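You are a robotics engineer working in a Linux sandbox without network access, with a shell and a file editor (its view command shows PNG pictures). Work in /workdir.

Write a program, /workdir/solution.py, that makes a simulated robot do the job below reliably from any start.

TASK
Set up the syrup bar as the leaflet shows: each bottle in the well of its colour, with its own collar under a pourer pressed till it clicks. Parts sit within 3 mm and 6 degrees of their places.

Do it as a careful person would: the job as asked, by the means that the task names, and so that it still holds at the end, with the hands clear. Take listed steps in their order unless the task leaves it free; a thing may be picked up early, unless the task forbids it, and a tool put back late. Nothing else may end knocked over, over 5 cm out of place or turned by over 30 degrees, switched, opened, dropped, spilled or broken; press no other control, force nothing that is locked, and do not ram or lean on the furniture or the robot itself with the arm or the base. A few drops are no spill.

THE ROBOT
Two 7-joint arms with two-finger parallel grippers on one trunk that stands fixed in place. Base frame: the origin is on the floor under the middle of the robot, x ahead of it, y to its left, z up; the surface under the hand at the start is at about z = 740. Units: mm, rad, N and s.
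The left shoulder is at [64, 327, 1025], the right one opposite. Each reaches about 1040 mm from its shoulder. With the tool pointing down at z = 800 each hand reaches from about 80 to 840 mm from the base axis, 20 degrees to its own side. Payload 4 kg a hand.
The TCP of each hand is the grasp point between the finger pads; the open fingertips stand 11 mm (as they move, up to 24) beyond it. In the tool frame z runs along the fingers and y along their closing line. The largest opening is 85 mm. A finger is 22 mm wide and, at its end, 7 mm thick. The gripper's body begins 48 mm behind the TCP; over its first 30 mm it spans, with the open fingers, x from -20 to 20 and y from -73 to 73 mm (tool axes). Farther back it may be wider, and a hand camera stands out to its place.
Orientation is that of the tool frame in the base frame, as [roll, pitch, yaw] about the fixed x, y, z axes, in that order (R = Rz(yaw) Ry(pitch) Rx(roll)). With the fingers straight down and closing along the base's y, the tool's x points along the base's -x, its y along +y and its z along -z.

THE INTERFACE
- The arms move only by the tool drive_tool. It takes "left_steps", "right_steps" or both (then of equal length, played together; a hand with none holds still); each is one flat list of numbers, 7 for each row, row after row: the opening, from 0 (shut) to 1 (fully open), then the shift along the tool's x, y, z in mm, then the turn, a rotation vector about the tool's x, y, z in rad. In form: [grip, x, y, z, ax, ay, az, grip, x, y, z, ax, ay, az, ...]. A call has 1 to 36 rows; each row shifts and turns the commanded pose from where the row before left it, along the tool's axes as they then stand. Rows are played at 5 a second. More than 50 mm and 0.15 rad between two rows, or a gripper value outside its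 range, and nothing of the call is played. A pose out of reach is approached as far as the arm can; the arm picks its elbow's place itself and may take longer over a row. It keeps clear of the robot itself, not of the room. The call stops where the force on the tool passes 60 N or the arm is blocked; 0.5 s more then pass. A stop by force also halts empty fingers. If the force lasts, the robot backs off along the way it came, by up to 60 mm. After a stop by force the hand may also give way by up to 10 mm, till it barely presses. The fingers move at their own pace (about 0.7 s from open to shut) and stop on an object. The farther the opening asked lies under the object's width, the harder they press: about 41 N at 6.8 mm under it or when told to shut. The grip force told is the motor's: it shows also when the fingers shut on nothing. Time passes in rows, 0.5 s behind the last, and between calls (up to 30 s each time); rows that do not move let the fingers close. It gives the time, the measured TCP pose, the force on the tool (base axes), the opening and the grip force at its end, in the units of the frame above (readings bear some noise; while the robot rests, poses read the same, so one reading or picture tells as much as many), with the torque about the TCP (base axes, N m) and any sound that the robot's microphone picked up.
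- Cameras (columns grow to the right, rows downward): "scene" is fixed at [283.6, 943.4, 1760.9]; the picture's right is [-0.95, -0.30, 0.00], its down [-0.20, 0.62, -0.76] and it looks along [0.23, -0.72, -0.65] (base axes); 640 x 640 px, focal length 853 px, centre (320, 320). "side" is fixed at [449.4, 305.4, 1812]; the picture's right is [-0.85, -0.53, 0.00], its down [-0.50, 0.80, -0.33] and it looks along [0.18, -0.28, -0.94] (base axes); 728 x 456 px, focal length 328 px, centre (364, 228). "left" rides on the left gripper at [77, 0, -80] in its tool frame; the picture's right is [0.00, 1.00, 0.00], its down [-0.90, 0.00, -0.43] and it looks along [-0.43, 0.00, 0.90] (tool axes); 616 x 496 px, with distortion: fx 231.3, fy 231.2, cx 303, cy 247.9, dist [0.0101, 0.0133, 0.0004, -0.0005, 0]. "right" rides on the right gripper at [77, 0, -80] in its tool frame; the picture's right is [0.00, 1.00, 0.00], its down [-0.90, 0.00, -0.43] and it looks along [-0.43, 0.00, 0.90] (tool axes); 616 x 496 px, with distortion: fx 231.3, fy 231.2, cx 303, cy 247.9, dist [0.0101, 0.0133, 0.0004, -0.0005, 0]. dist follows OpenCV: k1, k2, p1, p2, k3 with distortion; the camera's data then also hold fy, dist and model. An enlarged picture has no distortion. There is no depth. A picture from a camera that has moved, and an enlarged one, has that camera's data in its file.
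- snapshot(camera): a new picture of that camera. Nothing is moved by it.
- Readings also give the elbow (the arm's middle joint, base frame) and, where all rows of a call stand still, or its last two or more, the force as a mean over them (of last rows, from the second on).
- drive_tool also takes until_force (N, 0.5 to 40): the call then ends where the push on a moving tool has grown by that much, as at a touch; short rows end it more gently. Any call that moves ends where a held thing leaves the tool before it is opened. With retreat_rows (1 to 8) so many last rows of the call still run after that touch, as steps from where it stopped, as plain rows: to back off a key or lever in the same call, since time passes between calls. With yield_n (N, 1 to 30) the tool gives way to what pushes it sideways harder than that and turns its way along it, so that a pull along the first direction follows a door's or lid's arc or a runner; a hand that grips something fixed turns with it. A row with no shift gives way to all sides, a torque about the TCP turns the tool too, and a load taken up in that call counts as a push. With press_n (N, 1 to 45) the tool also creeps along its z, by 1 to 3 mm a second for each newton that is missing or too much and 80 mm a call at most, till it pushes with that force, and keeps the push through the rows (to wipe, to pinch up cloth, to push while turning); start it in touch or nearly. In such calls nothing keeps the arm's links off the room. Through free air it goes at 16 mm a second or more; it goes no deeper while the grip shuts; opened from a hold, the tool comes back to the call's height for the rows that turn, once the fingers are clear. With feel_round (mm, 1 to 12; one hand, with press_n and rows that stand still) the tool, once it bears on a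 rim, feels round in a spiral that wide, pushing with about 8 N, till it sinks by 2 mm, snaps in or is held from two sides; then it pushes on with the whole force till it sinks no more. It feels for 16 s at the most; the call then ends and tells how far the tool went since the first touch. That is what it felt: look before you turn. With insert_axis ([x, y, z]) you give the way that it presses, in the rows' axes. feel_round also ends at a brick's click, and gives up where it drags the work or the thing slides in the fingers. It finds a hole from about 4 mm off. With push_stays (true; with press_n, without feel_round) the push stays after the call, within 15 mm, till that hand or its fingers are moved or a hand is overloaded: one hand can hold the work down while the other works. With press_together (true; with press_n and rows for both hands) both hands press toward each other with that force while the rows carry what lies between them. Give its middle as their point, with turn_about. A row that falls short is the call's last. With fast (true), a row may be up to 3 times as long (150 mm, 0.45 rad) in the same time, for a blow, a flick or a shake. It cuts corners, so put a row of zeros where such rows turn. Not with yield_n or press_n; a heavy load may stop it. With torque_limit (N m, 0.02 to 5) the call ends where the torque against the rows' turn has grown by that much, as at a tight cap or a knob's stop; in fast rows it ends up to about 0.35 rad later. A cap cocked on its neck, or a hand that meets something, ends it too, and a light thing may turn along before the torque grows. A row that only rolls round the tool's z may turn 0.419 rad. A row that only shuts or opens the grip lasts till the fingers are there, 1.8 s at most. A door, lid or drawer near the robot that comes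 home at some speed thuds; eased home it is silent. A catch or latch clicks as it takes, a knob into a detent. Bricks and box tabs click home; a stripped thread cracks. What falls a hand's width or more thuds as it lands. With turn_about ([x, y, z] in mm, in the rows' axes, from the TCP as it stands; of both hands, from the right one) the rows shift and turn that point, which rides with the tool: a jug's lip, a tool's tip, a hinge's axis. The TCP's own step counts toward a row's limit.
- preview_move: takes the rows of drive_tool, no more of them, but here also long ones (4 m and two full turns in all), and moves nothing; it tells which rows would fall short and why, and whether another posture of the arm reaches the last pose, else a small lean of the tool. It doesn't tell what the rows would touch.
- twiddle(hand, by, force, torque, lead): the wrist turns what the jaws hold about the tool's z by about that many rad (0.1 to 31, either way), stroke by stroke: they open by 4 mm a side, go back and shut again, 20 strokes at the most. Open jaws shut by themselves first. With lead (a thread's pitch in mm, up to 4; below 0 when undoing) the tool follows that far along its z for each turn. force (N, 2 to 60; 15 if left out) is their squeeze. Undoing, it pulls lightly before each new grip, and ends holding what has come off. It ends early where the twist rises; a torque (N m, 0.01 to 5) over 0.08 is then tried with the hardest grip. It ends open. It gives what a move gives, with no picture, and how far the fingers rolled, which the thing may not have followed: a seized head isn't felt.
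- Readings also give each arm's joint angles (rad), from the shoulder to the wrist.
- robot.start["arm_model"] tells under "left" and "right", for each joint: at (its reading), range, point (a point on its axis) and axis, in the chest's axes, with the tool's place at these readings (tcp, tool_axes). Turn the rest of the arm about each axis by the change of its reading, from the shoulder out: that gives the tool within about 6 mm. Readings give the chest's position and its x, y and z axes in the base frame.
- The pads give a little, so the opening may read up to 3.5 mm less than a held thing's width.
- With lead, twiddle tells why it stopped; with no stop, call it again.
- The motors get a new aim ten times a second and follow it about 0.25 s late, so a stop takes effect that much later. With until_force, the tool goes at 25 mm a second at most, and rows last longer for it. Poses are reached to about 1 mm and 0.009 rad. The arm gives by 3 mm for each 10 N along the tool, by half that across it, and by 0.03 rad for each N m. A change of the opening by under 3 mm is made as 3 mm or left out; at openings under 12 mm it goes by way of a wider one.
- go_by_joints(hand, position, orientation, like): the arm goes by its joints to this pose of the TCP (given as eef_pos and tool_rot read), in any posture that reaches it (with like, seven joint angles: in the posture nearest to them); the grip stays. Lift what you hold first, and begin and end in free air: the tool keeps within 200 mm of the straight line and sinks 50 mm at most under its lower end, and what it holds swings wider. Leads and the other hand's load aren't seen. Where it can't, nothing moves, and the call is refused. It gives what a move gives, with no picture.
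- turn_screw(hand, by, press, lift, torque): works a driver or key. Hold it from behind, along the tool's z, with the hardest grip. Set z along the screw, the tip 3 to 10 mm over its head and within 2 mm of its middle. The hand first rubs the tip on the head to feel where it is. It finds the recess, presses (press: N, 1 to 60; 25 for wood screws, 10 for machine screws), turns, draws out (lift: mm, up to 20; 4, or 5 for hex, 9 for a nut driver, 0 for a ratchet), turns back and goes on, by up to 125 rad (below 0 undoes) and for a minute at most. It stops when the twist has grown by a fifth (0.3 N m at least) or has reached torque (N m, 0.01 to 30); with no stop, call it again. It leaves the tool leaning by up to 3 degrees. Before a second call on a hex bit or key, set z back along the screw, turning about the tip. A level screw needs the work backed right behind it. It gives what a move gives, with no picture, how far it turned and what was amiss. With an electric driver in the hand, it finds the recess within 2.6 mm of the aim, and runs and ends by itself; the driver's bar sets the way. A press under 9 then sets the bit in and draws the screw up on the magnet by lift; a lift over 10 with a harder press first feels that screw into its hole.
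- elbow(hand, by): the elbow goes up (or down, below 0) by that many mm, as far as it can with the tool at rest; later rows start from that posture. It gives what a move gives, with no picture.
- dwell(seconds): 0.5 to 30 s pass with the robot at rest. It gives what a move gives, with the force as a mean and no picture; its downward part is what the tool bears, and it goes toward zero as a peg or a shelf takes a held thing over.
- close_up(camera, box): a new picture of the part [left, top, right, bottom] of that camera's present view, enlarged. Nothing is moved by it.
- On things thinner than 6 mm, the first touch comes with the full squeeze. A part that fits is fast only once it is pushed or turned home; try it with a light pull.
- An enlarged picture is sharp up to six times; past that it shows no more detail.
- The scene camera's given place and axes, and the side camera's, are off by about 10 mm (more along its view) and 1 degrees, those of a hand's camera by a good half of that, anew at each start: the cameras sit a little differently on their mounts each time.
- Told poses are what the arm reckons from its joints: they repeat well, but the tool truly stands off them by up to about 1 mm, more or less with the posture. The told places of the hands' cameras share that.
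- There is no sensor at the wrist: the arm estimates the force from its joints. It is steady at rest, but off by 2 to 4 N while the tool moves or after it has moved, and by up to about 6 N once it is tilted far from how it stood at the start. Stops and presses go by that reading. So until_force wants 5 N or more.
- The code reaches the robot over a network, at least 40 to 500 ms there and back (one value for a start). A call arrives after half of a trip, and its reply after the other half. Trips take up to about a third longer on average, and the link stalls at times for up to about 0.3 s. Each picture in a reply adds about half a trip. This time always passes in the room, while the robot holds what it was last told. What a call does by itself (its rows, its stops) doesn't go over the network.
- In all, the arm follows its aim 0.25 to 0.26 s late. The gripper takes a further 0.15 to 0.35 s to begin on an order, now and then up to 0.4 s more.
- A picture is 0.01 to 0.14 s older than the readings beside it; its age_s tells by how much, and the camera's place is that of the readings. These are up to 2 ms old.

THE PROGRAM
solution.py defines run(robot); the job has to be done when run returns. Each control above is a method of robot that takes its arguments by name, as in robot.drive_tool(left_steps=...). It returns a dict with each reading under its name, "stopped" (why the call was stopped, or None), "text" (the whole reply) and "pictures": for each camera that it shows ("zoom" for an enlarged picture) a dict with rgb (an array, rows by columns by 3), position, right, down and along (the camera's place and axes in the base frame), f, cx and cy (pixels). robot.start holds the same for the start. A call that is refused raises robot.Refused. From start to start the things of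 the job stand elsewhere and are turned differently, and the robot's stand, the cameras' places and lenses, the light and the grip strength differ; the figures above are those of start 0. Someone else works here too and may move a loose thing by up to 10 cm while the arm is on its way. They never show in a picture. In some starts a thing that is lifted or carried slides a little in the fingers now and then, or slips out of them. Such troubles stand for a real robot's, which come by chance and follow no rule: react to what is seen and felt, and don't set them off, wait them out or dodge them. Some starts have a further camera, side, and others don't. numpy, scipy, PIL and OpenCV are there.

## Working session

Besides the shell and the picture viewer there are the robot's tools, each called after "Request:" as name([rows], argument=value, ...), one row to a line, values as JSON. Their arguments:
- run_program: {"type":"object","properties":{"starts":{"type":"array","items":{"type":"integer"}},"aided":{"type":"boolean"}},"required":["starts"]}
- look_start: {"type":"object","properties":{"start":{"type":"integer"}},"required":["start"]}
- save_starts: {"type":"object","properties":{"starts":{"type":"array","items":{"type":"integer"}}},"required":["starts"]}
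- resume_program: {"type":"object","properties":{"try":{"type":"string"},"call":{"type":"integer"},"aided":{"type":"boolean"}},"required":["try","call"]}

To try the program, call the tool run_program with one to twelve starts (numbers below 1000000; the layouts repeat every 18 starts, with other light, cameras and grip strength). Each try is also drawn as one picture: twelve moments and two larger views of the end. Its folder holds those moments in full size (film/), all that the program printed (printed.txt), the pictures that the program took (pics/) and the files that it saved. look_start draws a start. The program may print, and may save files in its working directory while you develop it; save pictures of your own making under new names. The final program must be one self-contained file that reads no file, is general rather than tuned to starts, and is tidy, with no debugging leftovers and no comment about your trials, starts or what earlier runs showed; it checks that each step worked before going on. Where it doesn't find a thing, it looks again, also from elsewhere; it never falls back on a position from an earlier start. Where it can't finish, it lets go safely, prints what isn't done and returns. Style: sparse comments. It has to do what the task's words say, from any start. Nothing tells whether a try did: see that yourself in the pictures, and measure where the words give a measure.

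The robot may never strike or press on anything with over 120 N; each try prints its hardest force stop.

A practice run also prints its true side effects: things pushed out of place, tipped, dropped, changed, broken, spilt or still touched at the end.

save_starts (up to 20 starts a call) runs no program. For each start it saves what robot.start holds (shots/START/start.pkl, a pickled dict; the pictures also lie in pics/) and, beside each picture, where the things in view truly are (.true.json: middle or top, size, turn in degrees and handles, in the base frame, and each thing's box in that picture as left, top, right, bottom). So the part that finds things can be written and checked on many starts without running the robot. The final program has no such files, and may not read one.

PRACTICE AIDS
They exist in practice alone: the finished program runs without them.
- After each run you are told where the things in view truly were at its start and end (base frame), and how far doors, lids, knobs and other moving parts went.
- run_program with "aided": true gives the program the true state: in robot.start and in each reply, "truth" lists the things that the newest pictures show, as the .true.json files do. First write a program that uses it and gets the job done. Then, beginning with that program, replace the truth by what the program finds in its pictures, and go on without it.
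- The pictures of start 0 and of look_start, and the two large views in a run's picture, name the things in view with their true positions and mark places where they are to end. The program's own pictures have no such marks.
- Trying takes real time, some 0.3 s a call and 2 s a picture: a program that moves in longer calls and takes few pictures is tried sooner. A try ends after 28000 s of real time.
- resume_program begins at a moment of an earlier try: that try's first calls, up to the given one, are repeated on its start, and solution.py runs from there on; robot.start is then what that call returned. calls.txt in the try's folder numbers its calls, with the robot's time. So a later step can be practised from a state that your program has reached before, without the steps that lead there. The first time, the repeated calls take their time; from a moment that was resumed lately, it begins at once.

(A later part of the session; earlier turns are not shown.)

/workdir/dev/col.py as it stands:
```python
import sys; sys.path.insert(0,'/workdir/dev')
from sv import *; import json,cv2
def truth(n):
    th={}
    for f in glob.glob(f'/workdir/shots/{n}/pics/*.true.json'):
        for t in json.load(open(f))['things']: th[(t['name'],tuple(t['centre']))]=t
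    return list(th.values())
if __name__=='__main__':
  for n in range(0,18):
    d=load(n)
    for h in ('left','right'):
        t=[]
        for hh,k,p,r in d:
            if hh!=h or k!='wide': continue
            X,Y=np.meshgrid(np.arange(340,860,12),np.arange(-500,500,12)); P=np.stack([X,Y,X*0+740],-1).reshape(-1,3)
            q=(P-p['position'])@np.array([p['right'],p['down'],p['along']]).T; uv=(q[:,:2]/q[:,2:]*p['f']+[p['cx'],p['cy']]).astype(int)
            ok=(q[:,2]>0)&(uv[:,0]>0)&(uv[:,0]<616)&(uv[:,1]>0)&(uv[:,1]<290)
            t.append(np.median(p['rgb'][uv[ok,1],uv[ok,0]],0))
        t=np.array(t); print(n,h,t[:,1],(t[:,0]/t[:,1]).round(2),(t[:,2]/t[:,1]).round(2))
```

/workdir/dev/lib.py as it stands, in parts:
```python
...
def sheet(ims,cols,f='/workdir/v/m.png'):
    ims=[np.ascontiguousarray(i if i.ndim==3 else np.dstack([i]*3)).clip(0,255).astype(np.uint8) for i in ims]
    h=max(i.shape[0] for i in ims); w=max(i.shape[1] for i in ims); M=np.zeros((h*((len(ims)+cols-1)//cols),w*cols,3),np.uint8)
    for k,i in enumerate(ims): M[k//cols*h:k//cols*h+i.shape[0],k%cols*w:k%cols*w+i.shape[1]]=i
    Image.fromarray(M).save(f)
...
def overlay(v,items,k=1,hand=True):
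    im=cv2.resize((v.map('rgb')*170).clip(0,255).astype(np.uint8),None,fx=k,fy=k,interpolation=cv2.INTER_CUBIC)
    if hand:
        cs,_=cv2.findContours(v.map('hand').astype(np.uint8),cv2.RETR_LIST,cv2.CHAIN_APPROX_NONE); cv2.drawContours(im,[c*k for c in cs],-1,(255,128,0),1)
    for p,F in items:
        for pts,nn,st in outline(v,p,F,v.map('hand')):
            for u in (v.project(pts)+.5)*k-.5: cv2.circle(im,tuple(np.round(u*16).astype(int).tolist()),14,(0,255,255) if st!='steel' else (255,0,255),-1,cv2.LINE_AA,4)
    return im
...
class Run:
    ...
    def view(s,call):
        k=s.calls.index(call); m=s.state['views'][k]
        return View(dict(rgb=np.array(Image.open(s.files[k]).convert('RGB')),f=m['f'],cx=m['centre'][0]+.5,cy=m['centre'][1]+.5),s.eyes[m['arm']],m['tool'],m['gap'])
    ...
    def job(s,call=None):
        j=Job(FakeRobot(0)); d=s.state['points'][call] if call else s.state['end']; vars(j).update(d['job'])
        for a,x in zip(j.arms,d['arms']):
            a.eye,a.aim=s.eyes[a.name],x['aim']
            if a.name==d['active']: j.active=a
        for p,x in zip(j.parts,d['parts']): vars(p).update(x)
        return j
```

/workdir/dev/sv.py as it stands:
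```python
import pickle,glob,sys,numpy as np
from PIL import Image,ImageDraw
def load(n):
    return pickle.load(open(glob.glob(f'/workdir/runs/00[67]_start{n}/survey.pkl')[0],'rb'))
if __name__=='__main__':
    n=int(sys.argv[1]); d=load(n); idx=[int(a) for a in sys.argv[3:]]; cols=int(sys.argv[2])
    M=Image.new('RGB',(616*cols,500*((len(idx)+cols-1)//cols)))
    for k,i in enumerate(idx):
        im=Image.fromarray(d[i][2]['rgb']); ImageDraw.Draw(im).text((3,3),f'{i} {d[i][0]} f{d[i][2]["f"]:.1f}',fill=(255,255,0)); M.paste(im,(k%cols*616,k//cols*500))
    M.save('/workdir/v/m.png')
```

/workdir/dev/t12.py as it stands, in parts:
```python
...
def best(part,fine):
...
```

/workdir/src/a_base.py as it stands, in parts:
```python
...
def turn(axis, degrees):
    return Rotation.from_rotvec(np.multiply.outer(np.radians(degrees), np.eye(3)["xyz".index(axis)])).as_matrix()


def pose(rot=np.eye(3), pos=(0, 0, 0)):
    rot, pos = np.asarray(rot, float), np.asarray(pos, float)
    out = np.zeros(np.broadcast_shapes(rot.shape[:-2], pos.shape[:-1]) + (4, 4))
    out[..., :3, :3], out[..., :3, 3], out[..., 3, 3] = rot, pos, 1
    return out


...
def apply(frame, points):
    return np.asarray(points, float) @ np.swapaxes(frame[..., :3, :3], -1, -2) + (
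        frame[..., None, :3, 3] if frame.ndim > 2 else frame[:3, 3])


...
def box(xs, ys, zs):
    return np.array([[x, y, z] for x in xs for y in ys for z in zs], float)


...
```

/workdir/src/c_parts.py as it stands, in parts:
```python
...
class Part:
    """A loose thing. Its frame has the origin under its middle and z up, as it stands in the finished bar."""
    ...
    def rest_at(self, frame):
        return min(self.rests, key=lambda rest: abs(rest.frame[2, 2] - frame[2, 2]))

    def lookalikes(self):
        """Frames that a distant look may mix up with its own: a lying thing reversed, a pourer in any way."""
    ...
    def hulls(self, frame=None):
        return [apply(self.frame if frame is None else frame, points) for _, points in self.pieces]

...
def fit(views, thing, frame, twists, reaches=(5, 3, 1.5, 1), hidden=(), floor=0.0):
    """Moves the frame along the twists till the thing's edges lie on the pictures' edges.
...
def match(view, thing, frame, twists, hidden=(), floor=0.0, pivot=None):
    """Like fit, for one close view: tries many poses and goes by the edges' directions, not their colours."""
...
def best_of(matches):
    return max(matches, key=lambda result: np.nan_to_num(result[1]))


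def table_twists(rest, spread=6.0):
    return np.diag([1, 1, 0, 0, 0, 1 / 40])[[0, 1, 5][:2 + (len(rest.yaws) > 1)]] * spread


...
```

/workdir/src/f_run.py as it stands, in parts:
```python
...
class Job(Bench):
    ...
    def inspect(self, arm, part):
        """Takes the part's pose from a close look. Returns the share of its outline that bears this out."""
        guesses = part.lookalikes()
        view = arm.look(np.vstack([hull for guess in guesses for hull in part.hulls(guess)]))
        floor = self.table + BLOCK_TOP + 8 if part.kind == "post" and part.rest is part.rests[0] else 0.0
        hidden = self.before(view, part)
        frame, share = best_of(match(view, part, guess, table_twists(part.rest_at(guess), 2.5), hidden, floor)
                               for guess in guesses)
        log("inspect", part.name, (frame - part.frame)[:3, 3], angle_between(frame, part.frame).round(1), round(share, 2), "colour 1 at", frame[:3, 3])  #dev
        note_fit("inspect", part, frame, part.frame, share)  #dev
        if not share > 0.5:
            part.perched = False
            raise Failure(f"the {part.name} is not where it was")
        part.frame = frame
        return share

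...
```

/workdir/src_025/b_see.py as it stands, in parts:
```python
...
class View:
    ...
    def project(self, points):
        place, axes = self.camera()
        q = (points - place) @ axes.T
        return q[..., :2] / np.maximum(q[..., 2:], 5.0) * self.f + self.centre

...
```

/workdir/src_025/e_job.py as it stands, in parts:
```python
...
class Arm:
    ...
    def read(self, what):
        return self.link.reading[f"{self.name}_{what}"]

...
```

```bash
cd /workdir; python3 - <<'E'
def sub(f,a,b):
    s=open(f).read(); assert s.count(a)==1,(f,a,s.count(a)); open(f,'w').write(s.replace(a,b))
f='src/f_run.py'
sub(f,'''        frame, share = best_of(match(view, part, guess, table_twists(part.rest_at(guess), 2.5), hidden, floor)
                               for guess in guesses)
''','''        matches = [match(view, part, guess, table_twists(part.rest_at(guess), 2.5), hidden, floor) for guess in guesses]
        frame, share = best_of(matches)
        if share < matches[0][1] + (0.03 if part.small else 0.12):
            frame, share = matches[0]
''')
E
grep -h "inspect pourer" runs/026*/log.txt | awk -F']' '{print $2}' | awk '{printf "%s/%s ", $1,$2}'; echo; cd dev; export OMP_NUM_THREADS=1; cat > t33.py <<'E'
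from lib import *
p=Part('pourer')
for name in sys.argv[1:]:
    r=Run(name); out=[]
    for f in r.state['fits']:
        if f[4]=='inspect' and f[1]=='pourer' and f[6]>0.55:
            v=r.view(f[0]); p.frame=f[3]
            ms=[match(v,p,g,table_twists(p.rest_at(g),2.5)) for g in p.lookalikes()]
            wrong=[m for m in ms if np.degrees(np.arccos(np.clip(m[0][:3,2]@f[3][:3,2],-1,1)))>12]; w=best_of(wrong)
            out.append(f"{ms[0][1]:.2f}/{w[1]:.2f}@{np.degrees(np.arccos(w[0][:3,2]@f[3][:3,2])):.0f}")
    print(name,' '.join(out),flush=True)
E
python3 t33.py 026_start37 026_start42 026_start43 023_start36 021_start34 > /tmp/a.txt & python3 t33.py 026_start44 026_start45 026_start52 017_start18 023_start46 > /tmp/b.txt; wait; cat /tmp/a.txt /tmp/b.txt; cd ..; python3 dev/build.py; echo "026_start44 582" > dev/resume.txt
```

```text
1.9/0.91 0.5/0.8 0.5/0.91 2.3/0.88 0.9/0.84 168.0/0.76 0.2/0.75 179.2/0.69 0.1/0.84 1.0/0.89 0.6/0.79 1.2/0.77 0.4/0.84 0.2/0.86 0.9/0.86 3.0/0.79 1.8/0.76 1.6/0.83 125.7/0.85 0.6/0.94 0.0/0.8 4.1/0.76 0.5/0.81 0.3/0.77 4.7/0.78 2.4/0.81 0.9/0.76 0.2/0.72 0.3/0.84 1.0/0.74 0.6/0.82 0.6/0.85 0.5/0.79 2.1/0.79 0.8/0.72 179.4/0.94 0.9/0.76 155.1/0.93 3.6/0.79 3.7/0.84 0.9/0.83 1.9/0.56 0.9/0.74 0.7/0.93 0.3/0.87 
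026_start37 0.91/0.60@180 0.80/0.42@180 0.91/0.58@180 0.88/0.54@179 0.84/0.47@179 0.75/0.52@157 0.75/0.53@157
026_start42 0.69/0.48@90 0.84/0.51@180 0.89/0.64@180 0.78/0.54@180 0.76/0.44@157 0.84/0.49@180 0.86/0.57@180
026_start43 0.87/0.64@180 0.82/0.50@178 0.76/0.42@178 0.82/0.52@179 0.87/0.54@23 0.94/0.66@17 0.80/0.51@178 0.75/0.54@23 0.81/0.52@180
023_start36 0.69/0.41@180 0.82/0.58@180 0.56/0.48@180 0.78/0.41@179 0.80/0.45@179 0.78/0.52@180
021_start34 0.80/0.42@180 0.70/0.47@180 0.89/0.56@179 0.85/0.52@180 0.61/0.42@94 0.60/0.40@94 0.93/0.45@113 0.84/0.54@23 0.90/0.52@113 0.86/0.56@23
026_start44 0.77/0.49@157 0.80/0.51@178 0.82/0.50@179 0.78/0.44@180 0.73/0.53@90 0.85/0.55@157
026_start45 0.74/0.55@180 0.82/0.64@179 0.85/0.63@177 0.79/0.58@180 0.79/0.49@178 0.72/0.58@180
026_start52 0.94/0.63@23 0.76/0.43@180 0.93/0.56@16 0.80/0.53@180 0.85/0.50@179 0.83/0.48@180 0.57/0.39@23 0.80/0.44@179 0.93/0.54@14 0.87/0.52@180
017_start18 0.86/0.59@23 0.83/0.45@180 0.60/0.49@180 0.59/0.50@180 0.80/0.47@179 0.79/0.46@179 0.82/0.54@180
023_start46 0.87/0.55@180 0.84/0.54@179 0.68/0.51@179 0.82/0.51@179 0.80/0.52@179
```

Request:
resume_program(try="026_start44", call=582)

```text
start 44: the program ran to its end; ended at 1056 s after 99 calls; force stops 0; side effects: none; picture: runs/028_start44/film.png
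truly, at the start (base frame, mm): red syrup bottle middle [723.0, 260.0, 814.0], turned 156.0 degrees; red collar middle [534.0, 30.0, 746.0], turned 109.0 degrees; yellow syrup bottle middle [784.0, 85.0, 814.0], turned -153.0 degrees; yellow collar middle [830.0, -46.0, 746.0], turned 114.0 degrees; green syrup bottle middle [604.0, 252.0, 814.0], turned -128.0 degrees; green collar middle [459.0, -11.0, 746.0], turned -84.0 degrees; purple syrup bottle middle [721.0, 184.0, 814.0], turned -3.0 degrees; purple collar middle [803.0, 227.0, 746.0], turned 24.0 degrees; blue syrup bottle middle [732.0, 392.0, 814.0], turned 6.0 degrees; blue collar middle [430.0, -236.0, 746.0], turned -9.0 degrees; white straw cup middle [798.0, -275.0, 800.0], turned 85.0 degrees; sign post middle [507.0, -427.0, 844.0], turned -56.0 degrees; sign post middle [561.0, -390.0, 844.0], turned -56.0 degrees; pink sign middle [657.0, -590.0, 765.0], turned -178.0 degrees; black pourer middle [460.0, 116.0, 756.0], turned 104.0 degrees; black pourer middle [592.0, -53.0, 756.0], turned -40.0 degrees
truly, at the end (base frame, mm): red syrup bottle middle [680.0, 80.0, 820.0], turned 144.0 degrees; red collar middle [680.0, 80.0, 874.0], turned 74.0 degrees; yellow syrup bottle middle [679.0, 8.0, 820.0], turned -153.0 degrees; yellow collar middle [680.0, 8.0, 874.0], turned 88.0 degrees; green syrup bottle middle [680.0, -64.0, 820.0], turned -126.0 degrees; green collar middle [680.0, -65.0, 874.0], turned -140.0 degrees; purple syrup bottle middle [680.0, -135.0, 820.0], turned -25.0 degrees; purple collar middle [680.0, -135.0, 874.0], turned -2.0 degrees; blue syrup bottle middle [680.0, -208.0, 820.0], turned -7.0 degrees; blue collar middle [681.0, -207.0, 874.0], turned -34.0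 degrees; white straw cup middle [680.0, -280.0, 806.0], turned 109.0 degrees; sign post middle [736.0, 44.0, 850.0], turned -21.0 degrees; sign post middle [736.0, -244.0, 850.0], turned -56.0 degrees; pink sign middle [736.0, -101.0, 961.0], turned -90.0 degrees; black pourer middle [680.0, -208.0, 906.0], turned -88.0 degrees; black pourer middle [680.0, -64.0, 906.0], turned -177.0 degrees
Looking again: the post is not in sight.
The syrup bar is set up.
calls 681 clock 1056.4 real 155 surveys 4
```

```bash
cd /workdir/dev; export OMP_NUM_THREADS=1; python3 -c "
from lib import *
r=Run('020_start35'); print([c for c in r.calls if 680<c<870])
F=[f for f in r.state['fits'] if f[4]=='inspect' and f[1]=='sign']; print([f[0] for f in F])
cs=[c for c in r.calls if 692<c<800 and r.view(c).f>300]; print(cs)
sheet([r.view(c).rgb for c in [f[0] for f in F][-4:-1]+cs[:3]],3)"; grep -h "plan sign" -A12 ../runs/026_start42/log.txt | grep " F " | cut -c1-150 | tail -5
```

```text
[684, 686, 696, 699, 702, 705, 708, 711, 714, 715, 718, 719, 724, 727, 730, 733, 736, 739, 745, 750, 753, 756, 759, 762, 765, 768, 769, 772, 773, 778, 781, 784, 787, 790, 793, 799, 801, 811, 814, 817, 820, 823, 826, 829, 830, 833, 834, 839, 842, 845, 848, 851, 854, 860, 862]
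[686, 801, 862, 981, 1042]
[715, 719, 769, 773]
529   right 3 {} at [426.6 -39.8 821.1] [-179.7   42.1   -0.2] err [-0.3  0.7  0.2] F [-1.6, 1.7, 0.0] gap 25.9 q [  4.  82. -76.  57.  39. 104. 119.]
530   right 7 {'until_force': 8} at [427.  -40.6 790.2] [-179.8   42.1   -0.2] err [ 0.1 -0.1 -0.4] F [1.8, 2.1, 2.3] gap 25.9 q [  4.  85. -74.  57. 
531   right 2 {} at [427.  -40.6 790.3] [-179.8   42.1   -0.2] err [ 0.1 -0.1 -0.2] F [1.7, 2.0, 2.6] gap 7.9 q [  4.  85. -74.  57.  41. 102. 120.] [
532   right 4 {} at [426.8 -40.4 833.6] [-179.9   42.2    0.2] err [-0.1  0.1  1. ] F [0.6, 2.2, -0.9] gap 7.9 q [  5.  81. -75.  56.  38. 105. 119.] 
533   right 27 {} at [ 735.3  -57.2 1020.2] [90.1 42.  -0.1] err [-0.4  1.1  0.9] F [2.0, 1.8, -0.2] gap 7.9 q [ -5.  69. -75.  26.  29.  86.  67.] []
```

View /workdir/v/m.png

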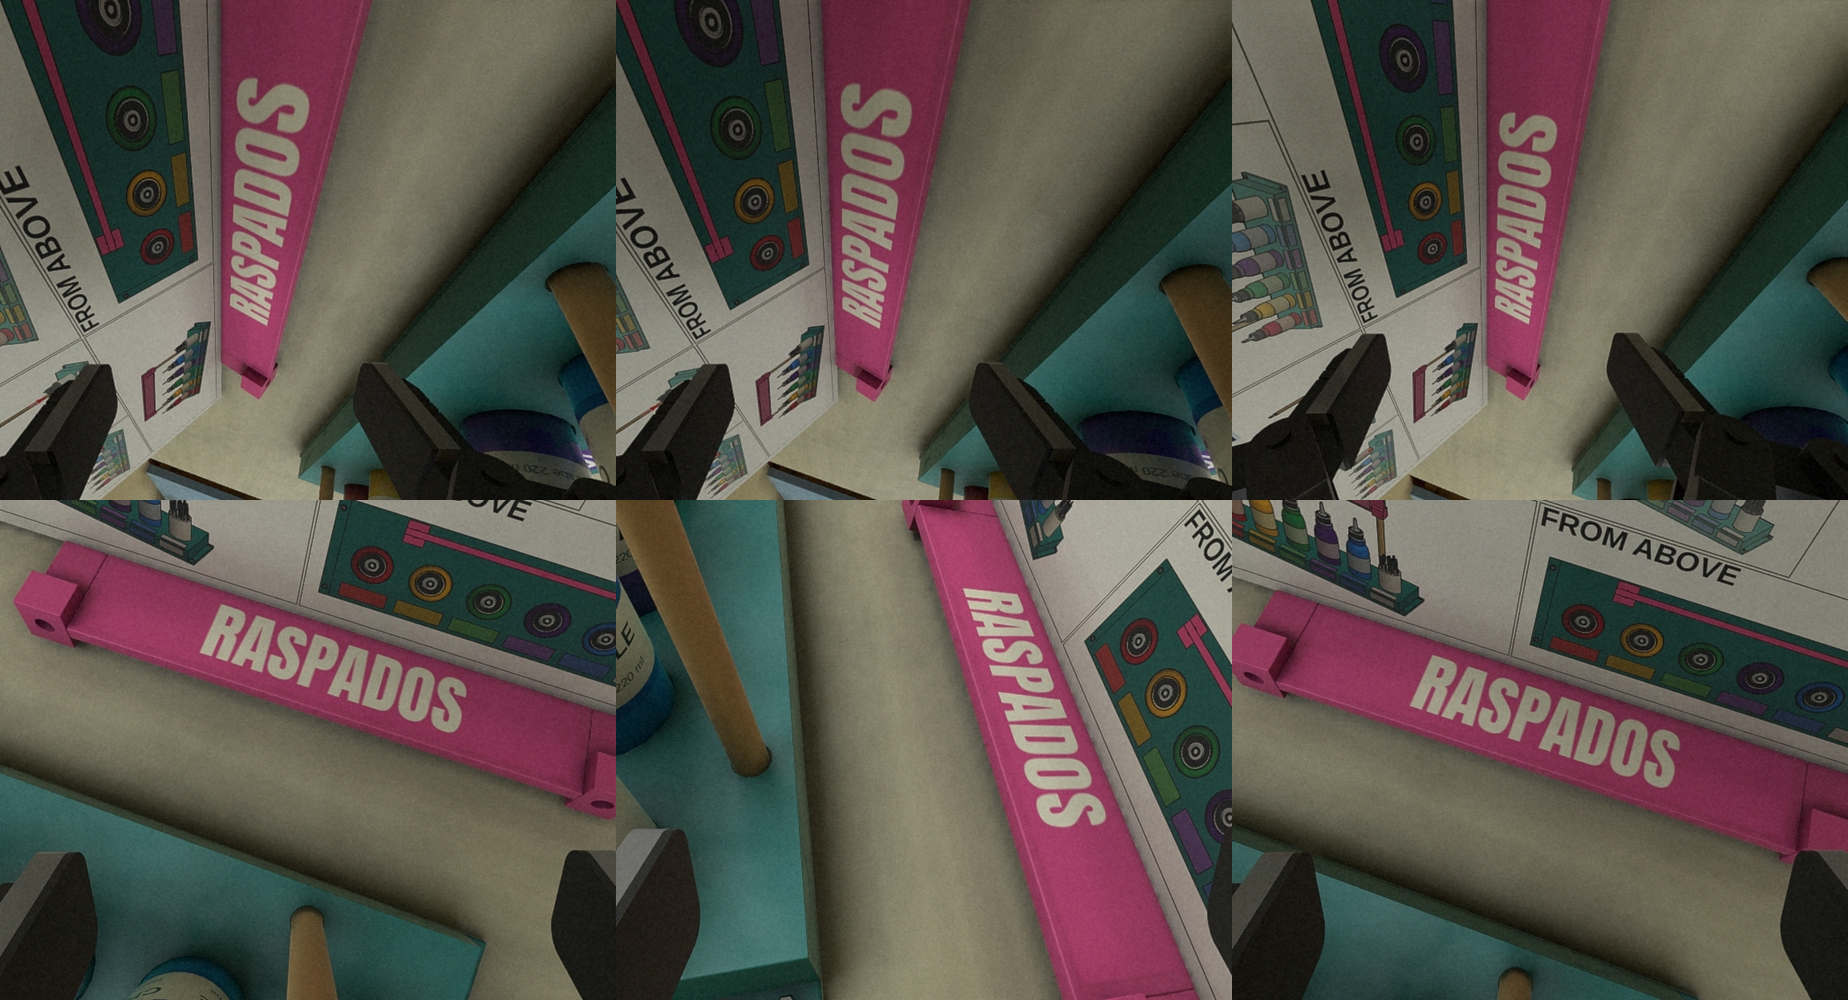

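```bash
cd /workdir/dev; export OMP_NUM_THREADS=1; cat > t34.py <<'E'
from lib import *
r=Run('020_start35'); p=Part('sign'); vs=[r.view(c) for c in (715,719,769,773,830,834)]
j=r.job(); best=[]
for yaw in (99,100,101,102,103,104,105,106):
  for x in (810,818,826):
   for y in (-135,-125,-115):
    F=pose(turn('z',yaw-180)@turn('x',-104),(x,y,j.table+17))
    f,s=fit(vs[:2],p,F,np.diag([8,8,4,.05,.05,.05]),(9,5,3,1.5,1)); best.append((s,f))
s,f=max(best,key=lambda b:b[0]); f,s=fit(vs,p,f,np.diag([8,8,4,.05,.05,.05]),(3,1.5,1,1)); print(s,f,j.table,np.degrees(np.arccos(f[2,2])))
v=vs[0]; ims=[overlay(v,[(p,f)],3,False)]
for e in (144,-144):
    u=(v.project(apply(f,(e,0,15)))*3).astype(int); ims.append(cv2.resize(ims[0][max(0,u[1]-170):u[1]+170,max(0,u[0]-170):u[0]+170],None,fx=2,fy=2))
v=vs[1]; im=overlay(v,[(p,f)],3,False)
for e in (144,-144):
    u=(v.project(apply(f,(e,0,15)))*3).astype(int).clip(170,v.size*3-170); ims.append(cv2.resize(im[u[1]-170:u[1]+170,u[0]-170:u[0]+170],None,fx=2,fy=2))
sheet(ims[1:4],3)
E
python3 t34.py
```

```text
0.5868814729574223 [[   0.03   -0.37    0.93  829.87]
 [  -1.     -0.01    0.03 -120.14]
 [   0.     -0.93   -0.37  762.91]
 [   0.      0.      0.      1.  ]] 739.5942945094165 111.46174587198134
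```

View /workdir/v/m.png

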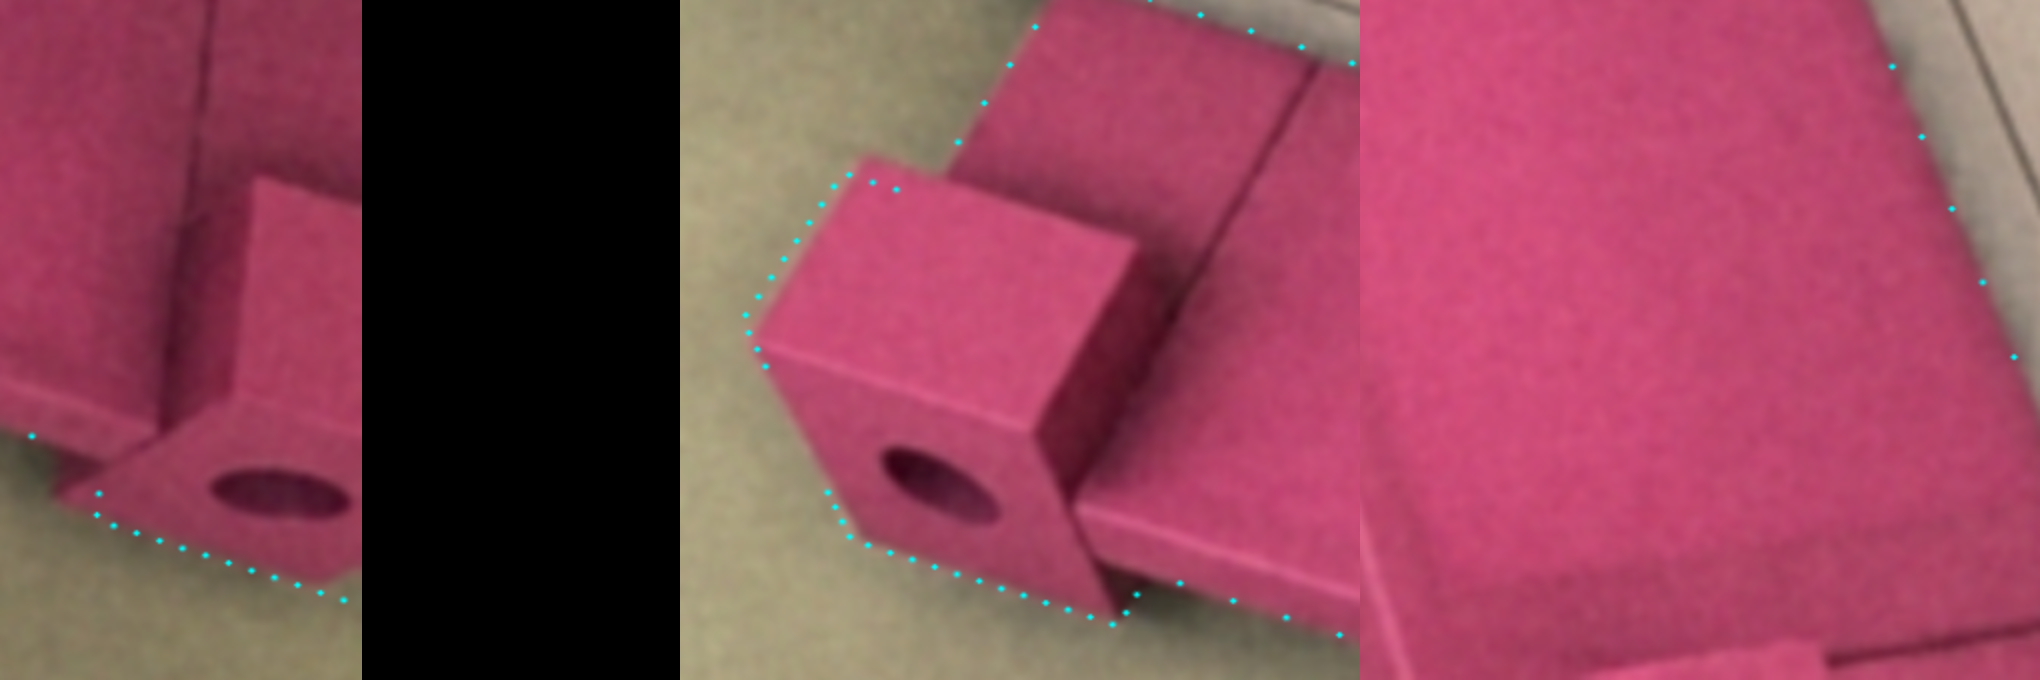

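```bash
cd /workdir/dev; export OMP_NUM_THREADS=1; python3 -c "
from lib import *
print([t for t in truth(0) if 'sign' in t['name'] and 'post' not in t['name']][:1])"; cat > t35.py <<'E'
from lib import *
r=Run('020_start35'); p=Part('sign'); vs=[r.view(c) for c in (715,719,769,773,830,834)]; j=r.job()
F=pose(np.array([[0.03,-0.37,0.93],[-1,-0.01,0.03],[0,-0.93,-0.37]]),(829.87,-120.14,762.91)); F[:3,:3]=Rotation.from_matrix(F[:3,:3]).as_matrix()
res=[]
for h in (16,18,20,22):
  for w in (14,15,16):
    for b in (0,2):
      p.pieces=[("pink", box((-156, 156), (-4, 4), (b, 50)))] + [("pink", box((132 * s, 156 * s), (-w, w), (0, h))) for s in (1, -1)]
      a=np.degrees(np.arctan((w-4)/(50-h))); z=w*np.cos(np.radians(a))+h*np.sin(np.radians(a))
      G=pose(turn('z',-88.3)@turn('x',-90-a),(830,-120,j.table+z))
      f,s=fit(vs,p,G,np.diag([8,8,0.5,.002,.002,.05]),(5,3,1.5,1,1)); res.append((round(s,3),h,w,b,round(a,1),round(z,1),f))
res.sort(key=lambda x:-x[0])
for x in res[:8]: print(x[:6],x[6][:3,3])
s,h,w,b,a,z,f=res[0]; p.pieces=[("pink", box((-156, 156), (-4, 4), (b, 50)))] + [("pink", box((132 * s, 156 * s), (-w, w), (0, h))) for s in (1, -1)]
ims=[]
for v,e in((vs[0],-144),(vs[2],-144),(vs[2],144)):
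    im=cv2.resize(v.rgb,None,fx=6,fy=6,interpolation=cv2.INTER_CUBIC)
    for hull in p.hulls(f):
        for u in (v.project(hull)+.5)*6-.5: cv2.circle(im,tuple(u.round().astype(int).tolist()),4,(0,255,255),-1)
    u=(v.project(apply(f,(e,0,15)))*6).astype(int).clip(320,v.size*6-320); ims.append(im[u[1]-320:u[1]+320,u[0]-320:u[0]+320])
sheet(ims,3)
E
python3 t35.py
```

```text
[{'name': 'pink sign', 'centre': [595.0, -324.0, 765.0], 'size': [312.0, 28.0, 50.0], 'yaw': 179.0, 'tilt': 0, 'foot_top_z': [740.0, 790.0], 'box': [-16, 204, 85, 349]}]
(0.558, 20, 14, 2, 18.4, 19.6) [ 828.18 -120.64  762.04]
(0.555, 22, 14, 2, 19.7, 20.6) [ 828.24 -121.1   763.01]
(0.549, 22, 16, 0, 23.2, 23.4) [ 829.78 -120.22  764.51]
(0.548, 20, 15, 2, 20.1, 21.0) [ 828.18 -121.58  763.74]
(0.545, 18, 16, 2, 20.6, 21.3) [ 828.19 -120.68  764.13]
(0.545, 22, 15, 0, 21.4, 22.0) [ 829.91 -120.33  762.69]
(0.544, 20, 16, 0, 21.8, 22.3) [ 829.85 -119.92  763.11]
(0.541, 18, 15, 2, 19.0, 20.0) [ 828.14 -121.62  762.65]
```

View /workdir/v/m.png

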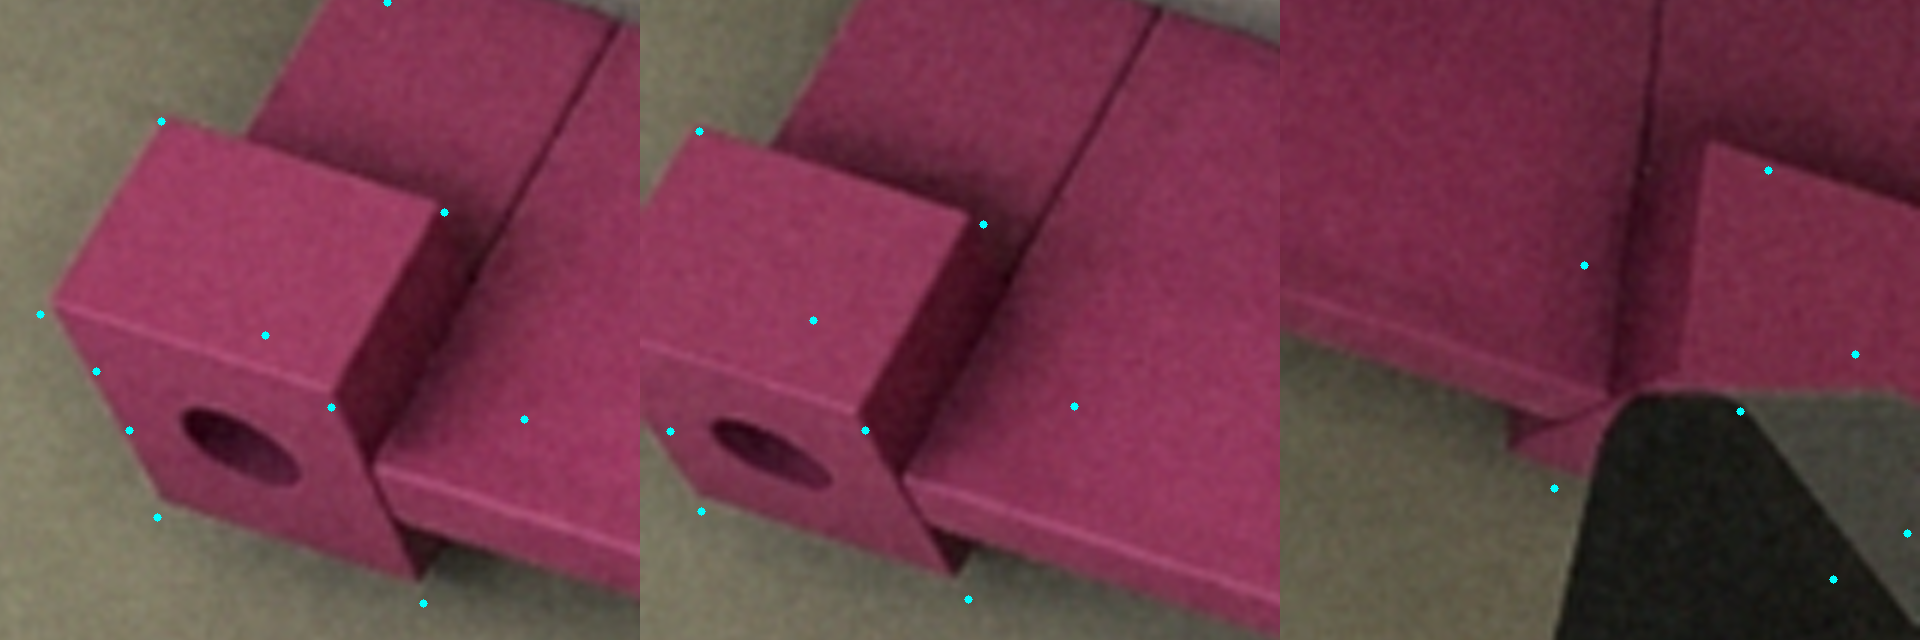

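```bash
cd /workdir/dev; export OMP_NUM_THREADS=1; cat > t36.py <<'E'
from lib import *
p=Part('sign'); items=[]
for name in ('026_start37','026_start42','026_start43','026_start45','026_start52','023_start36','023_start38','023_start39'):
    r=Run(name); items+=[(r.view(f[0]),f[3],f[4]) for f in r.state['fits'] if f[1]=='sign']
for h in (14,16,18,20,22):
    p.pieces=[("pink", box((-156, 156), (-4, 4), (0, 50)))] + [("pink", box((132 * s, 156 * s), (-14, 14), (0, h))) for s in (1, -1)]
    s=[(w,match(v,p,F,np.diag([.6,.6,.6,.002,.002,.003]))[1]) for v,F,w in items]
    print(h,[(k,np.nanmean([x[1] for x in s if x[0]==k]).round(3)) for k in('inspect','hand','confirm')])
p.pieces=[("pink", box((-156, 156), (-4, 4), (0, 50)))] + [("pink", box((132 * s, 156 * s), (-14, 14), (0, 16))) for s in (1, -1)]
ims=[]
for v,F,w in [i for i in items if i[2]=='confirm'][:3]:
    im=cv2.resize(v.rgb,None,fx=6,fy=6,interpolation=cv2.INTER_CUBIC)
    for hull in p.hulls(F):
        for u in (v.project(hull)+.5)*6-.5: cv2.circle(im,tuple(u.round().astype(int).tolist()),3,(0,255,255),-1)
    e=min((144,-144),key=lambda e:np.linalg.norm(v.project(apply(F,(e,0,15)))-v.size/2))
    u=(v.project(apply(F,(e,0,15)))*6).astype(int).clip(280,v.size*6-280); ims.append(im[u[1]-280:u[1]+280,u[0]-280:u[0]+280])
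sheet(ims,3)
E
python3 t36.py
```

```text
14 [('inspect', 0.819), ('hand', 0.84), ('confirm', 0.808)]
16 [('inspect', 0.848), ('hand', 0.866), ('confirm', 0.857)]
18 [('inspect', 0.878), ('hand', 0.902), ('confirm', 0.897)]
20 [('inspect', 0.873), ('hand', 0.898), ('confirm', 0.888)]
22 [('inspect', 0.83), ('hand', 0.844), ('confirm', 0.823)]
```

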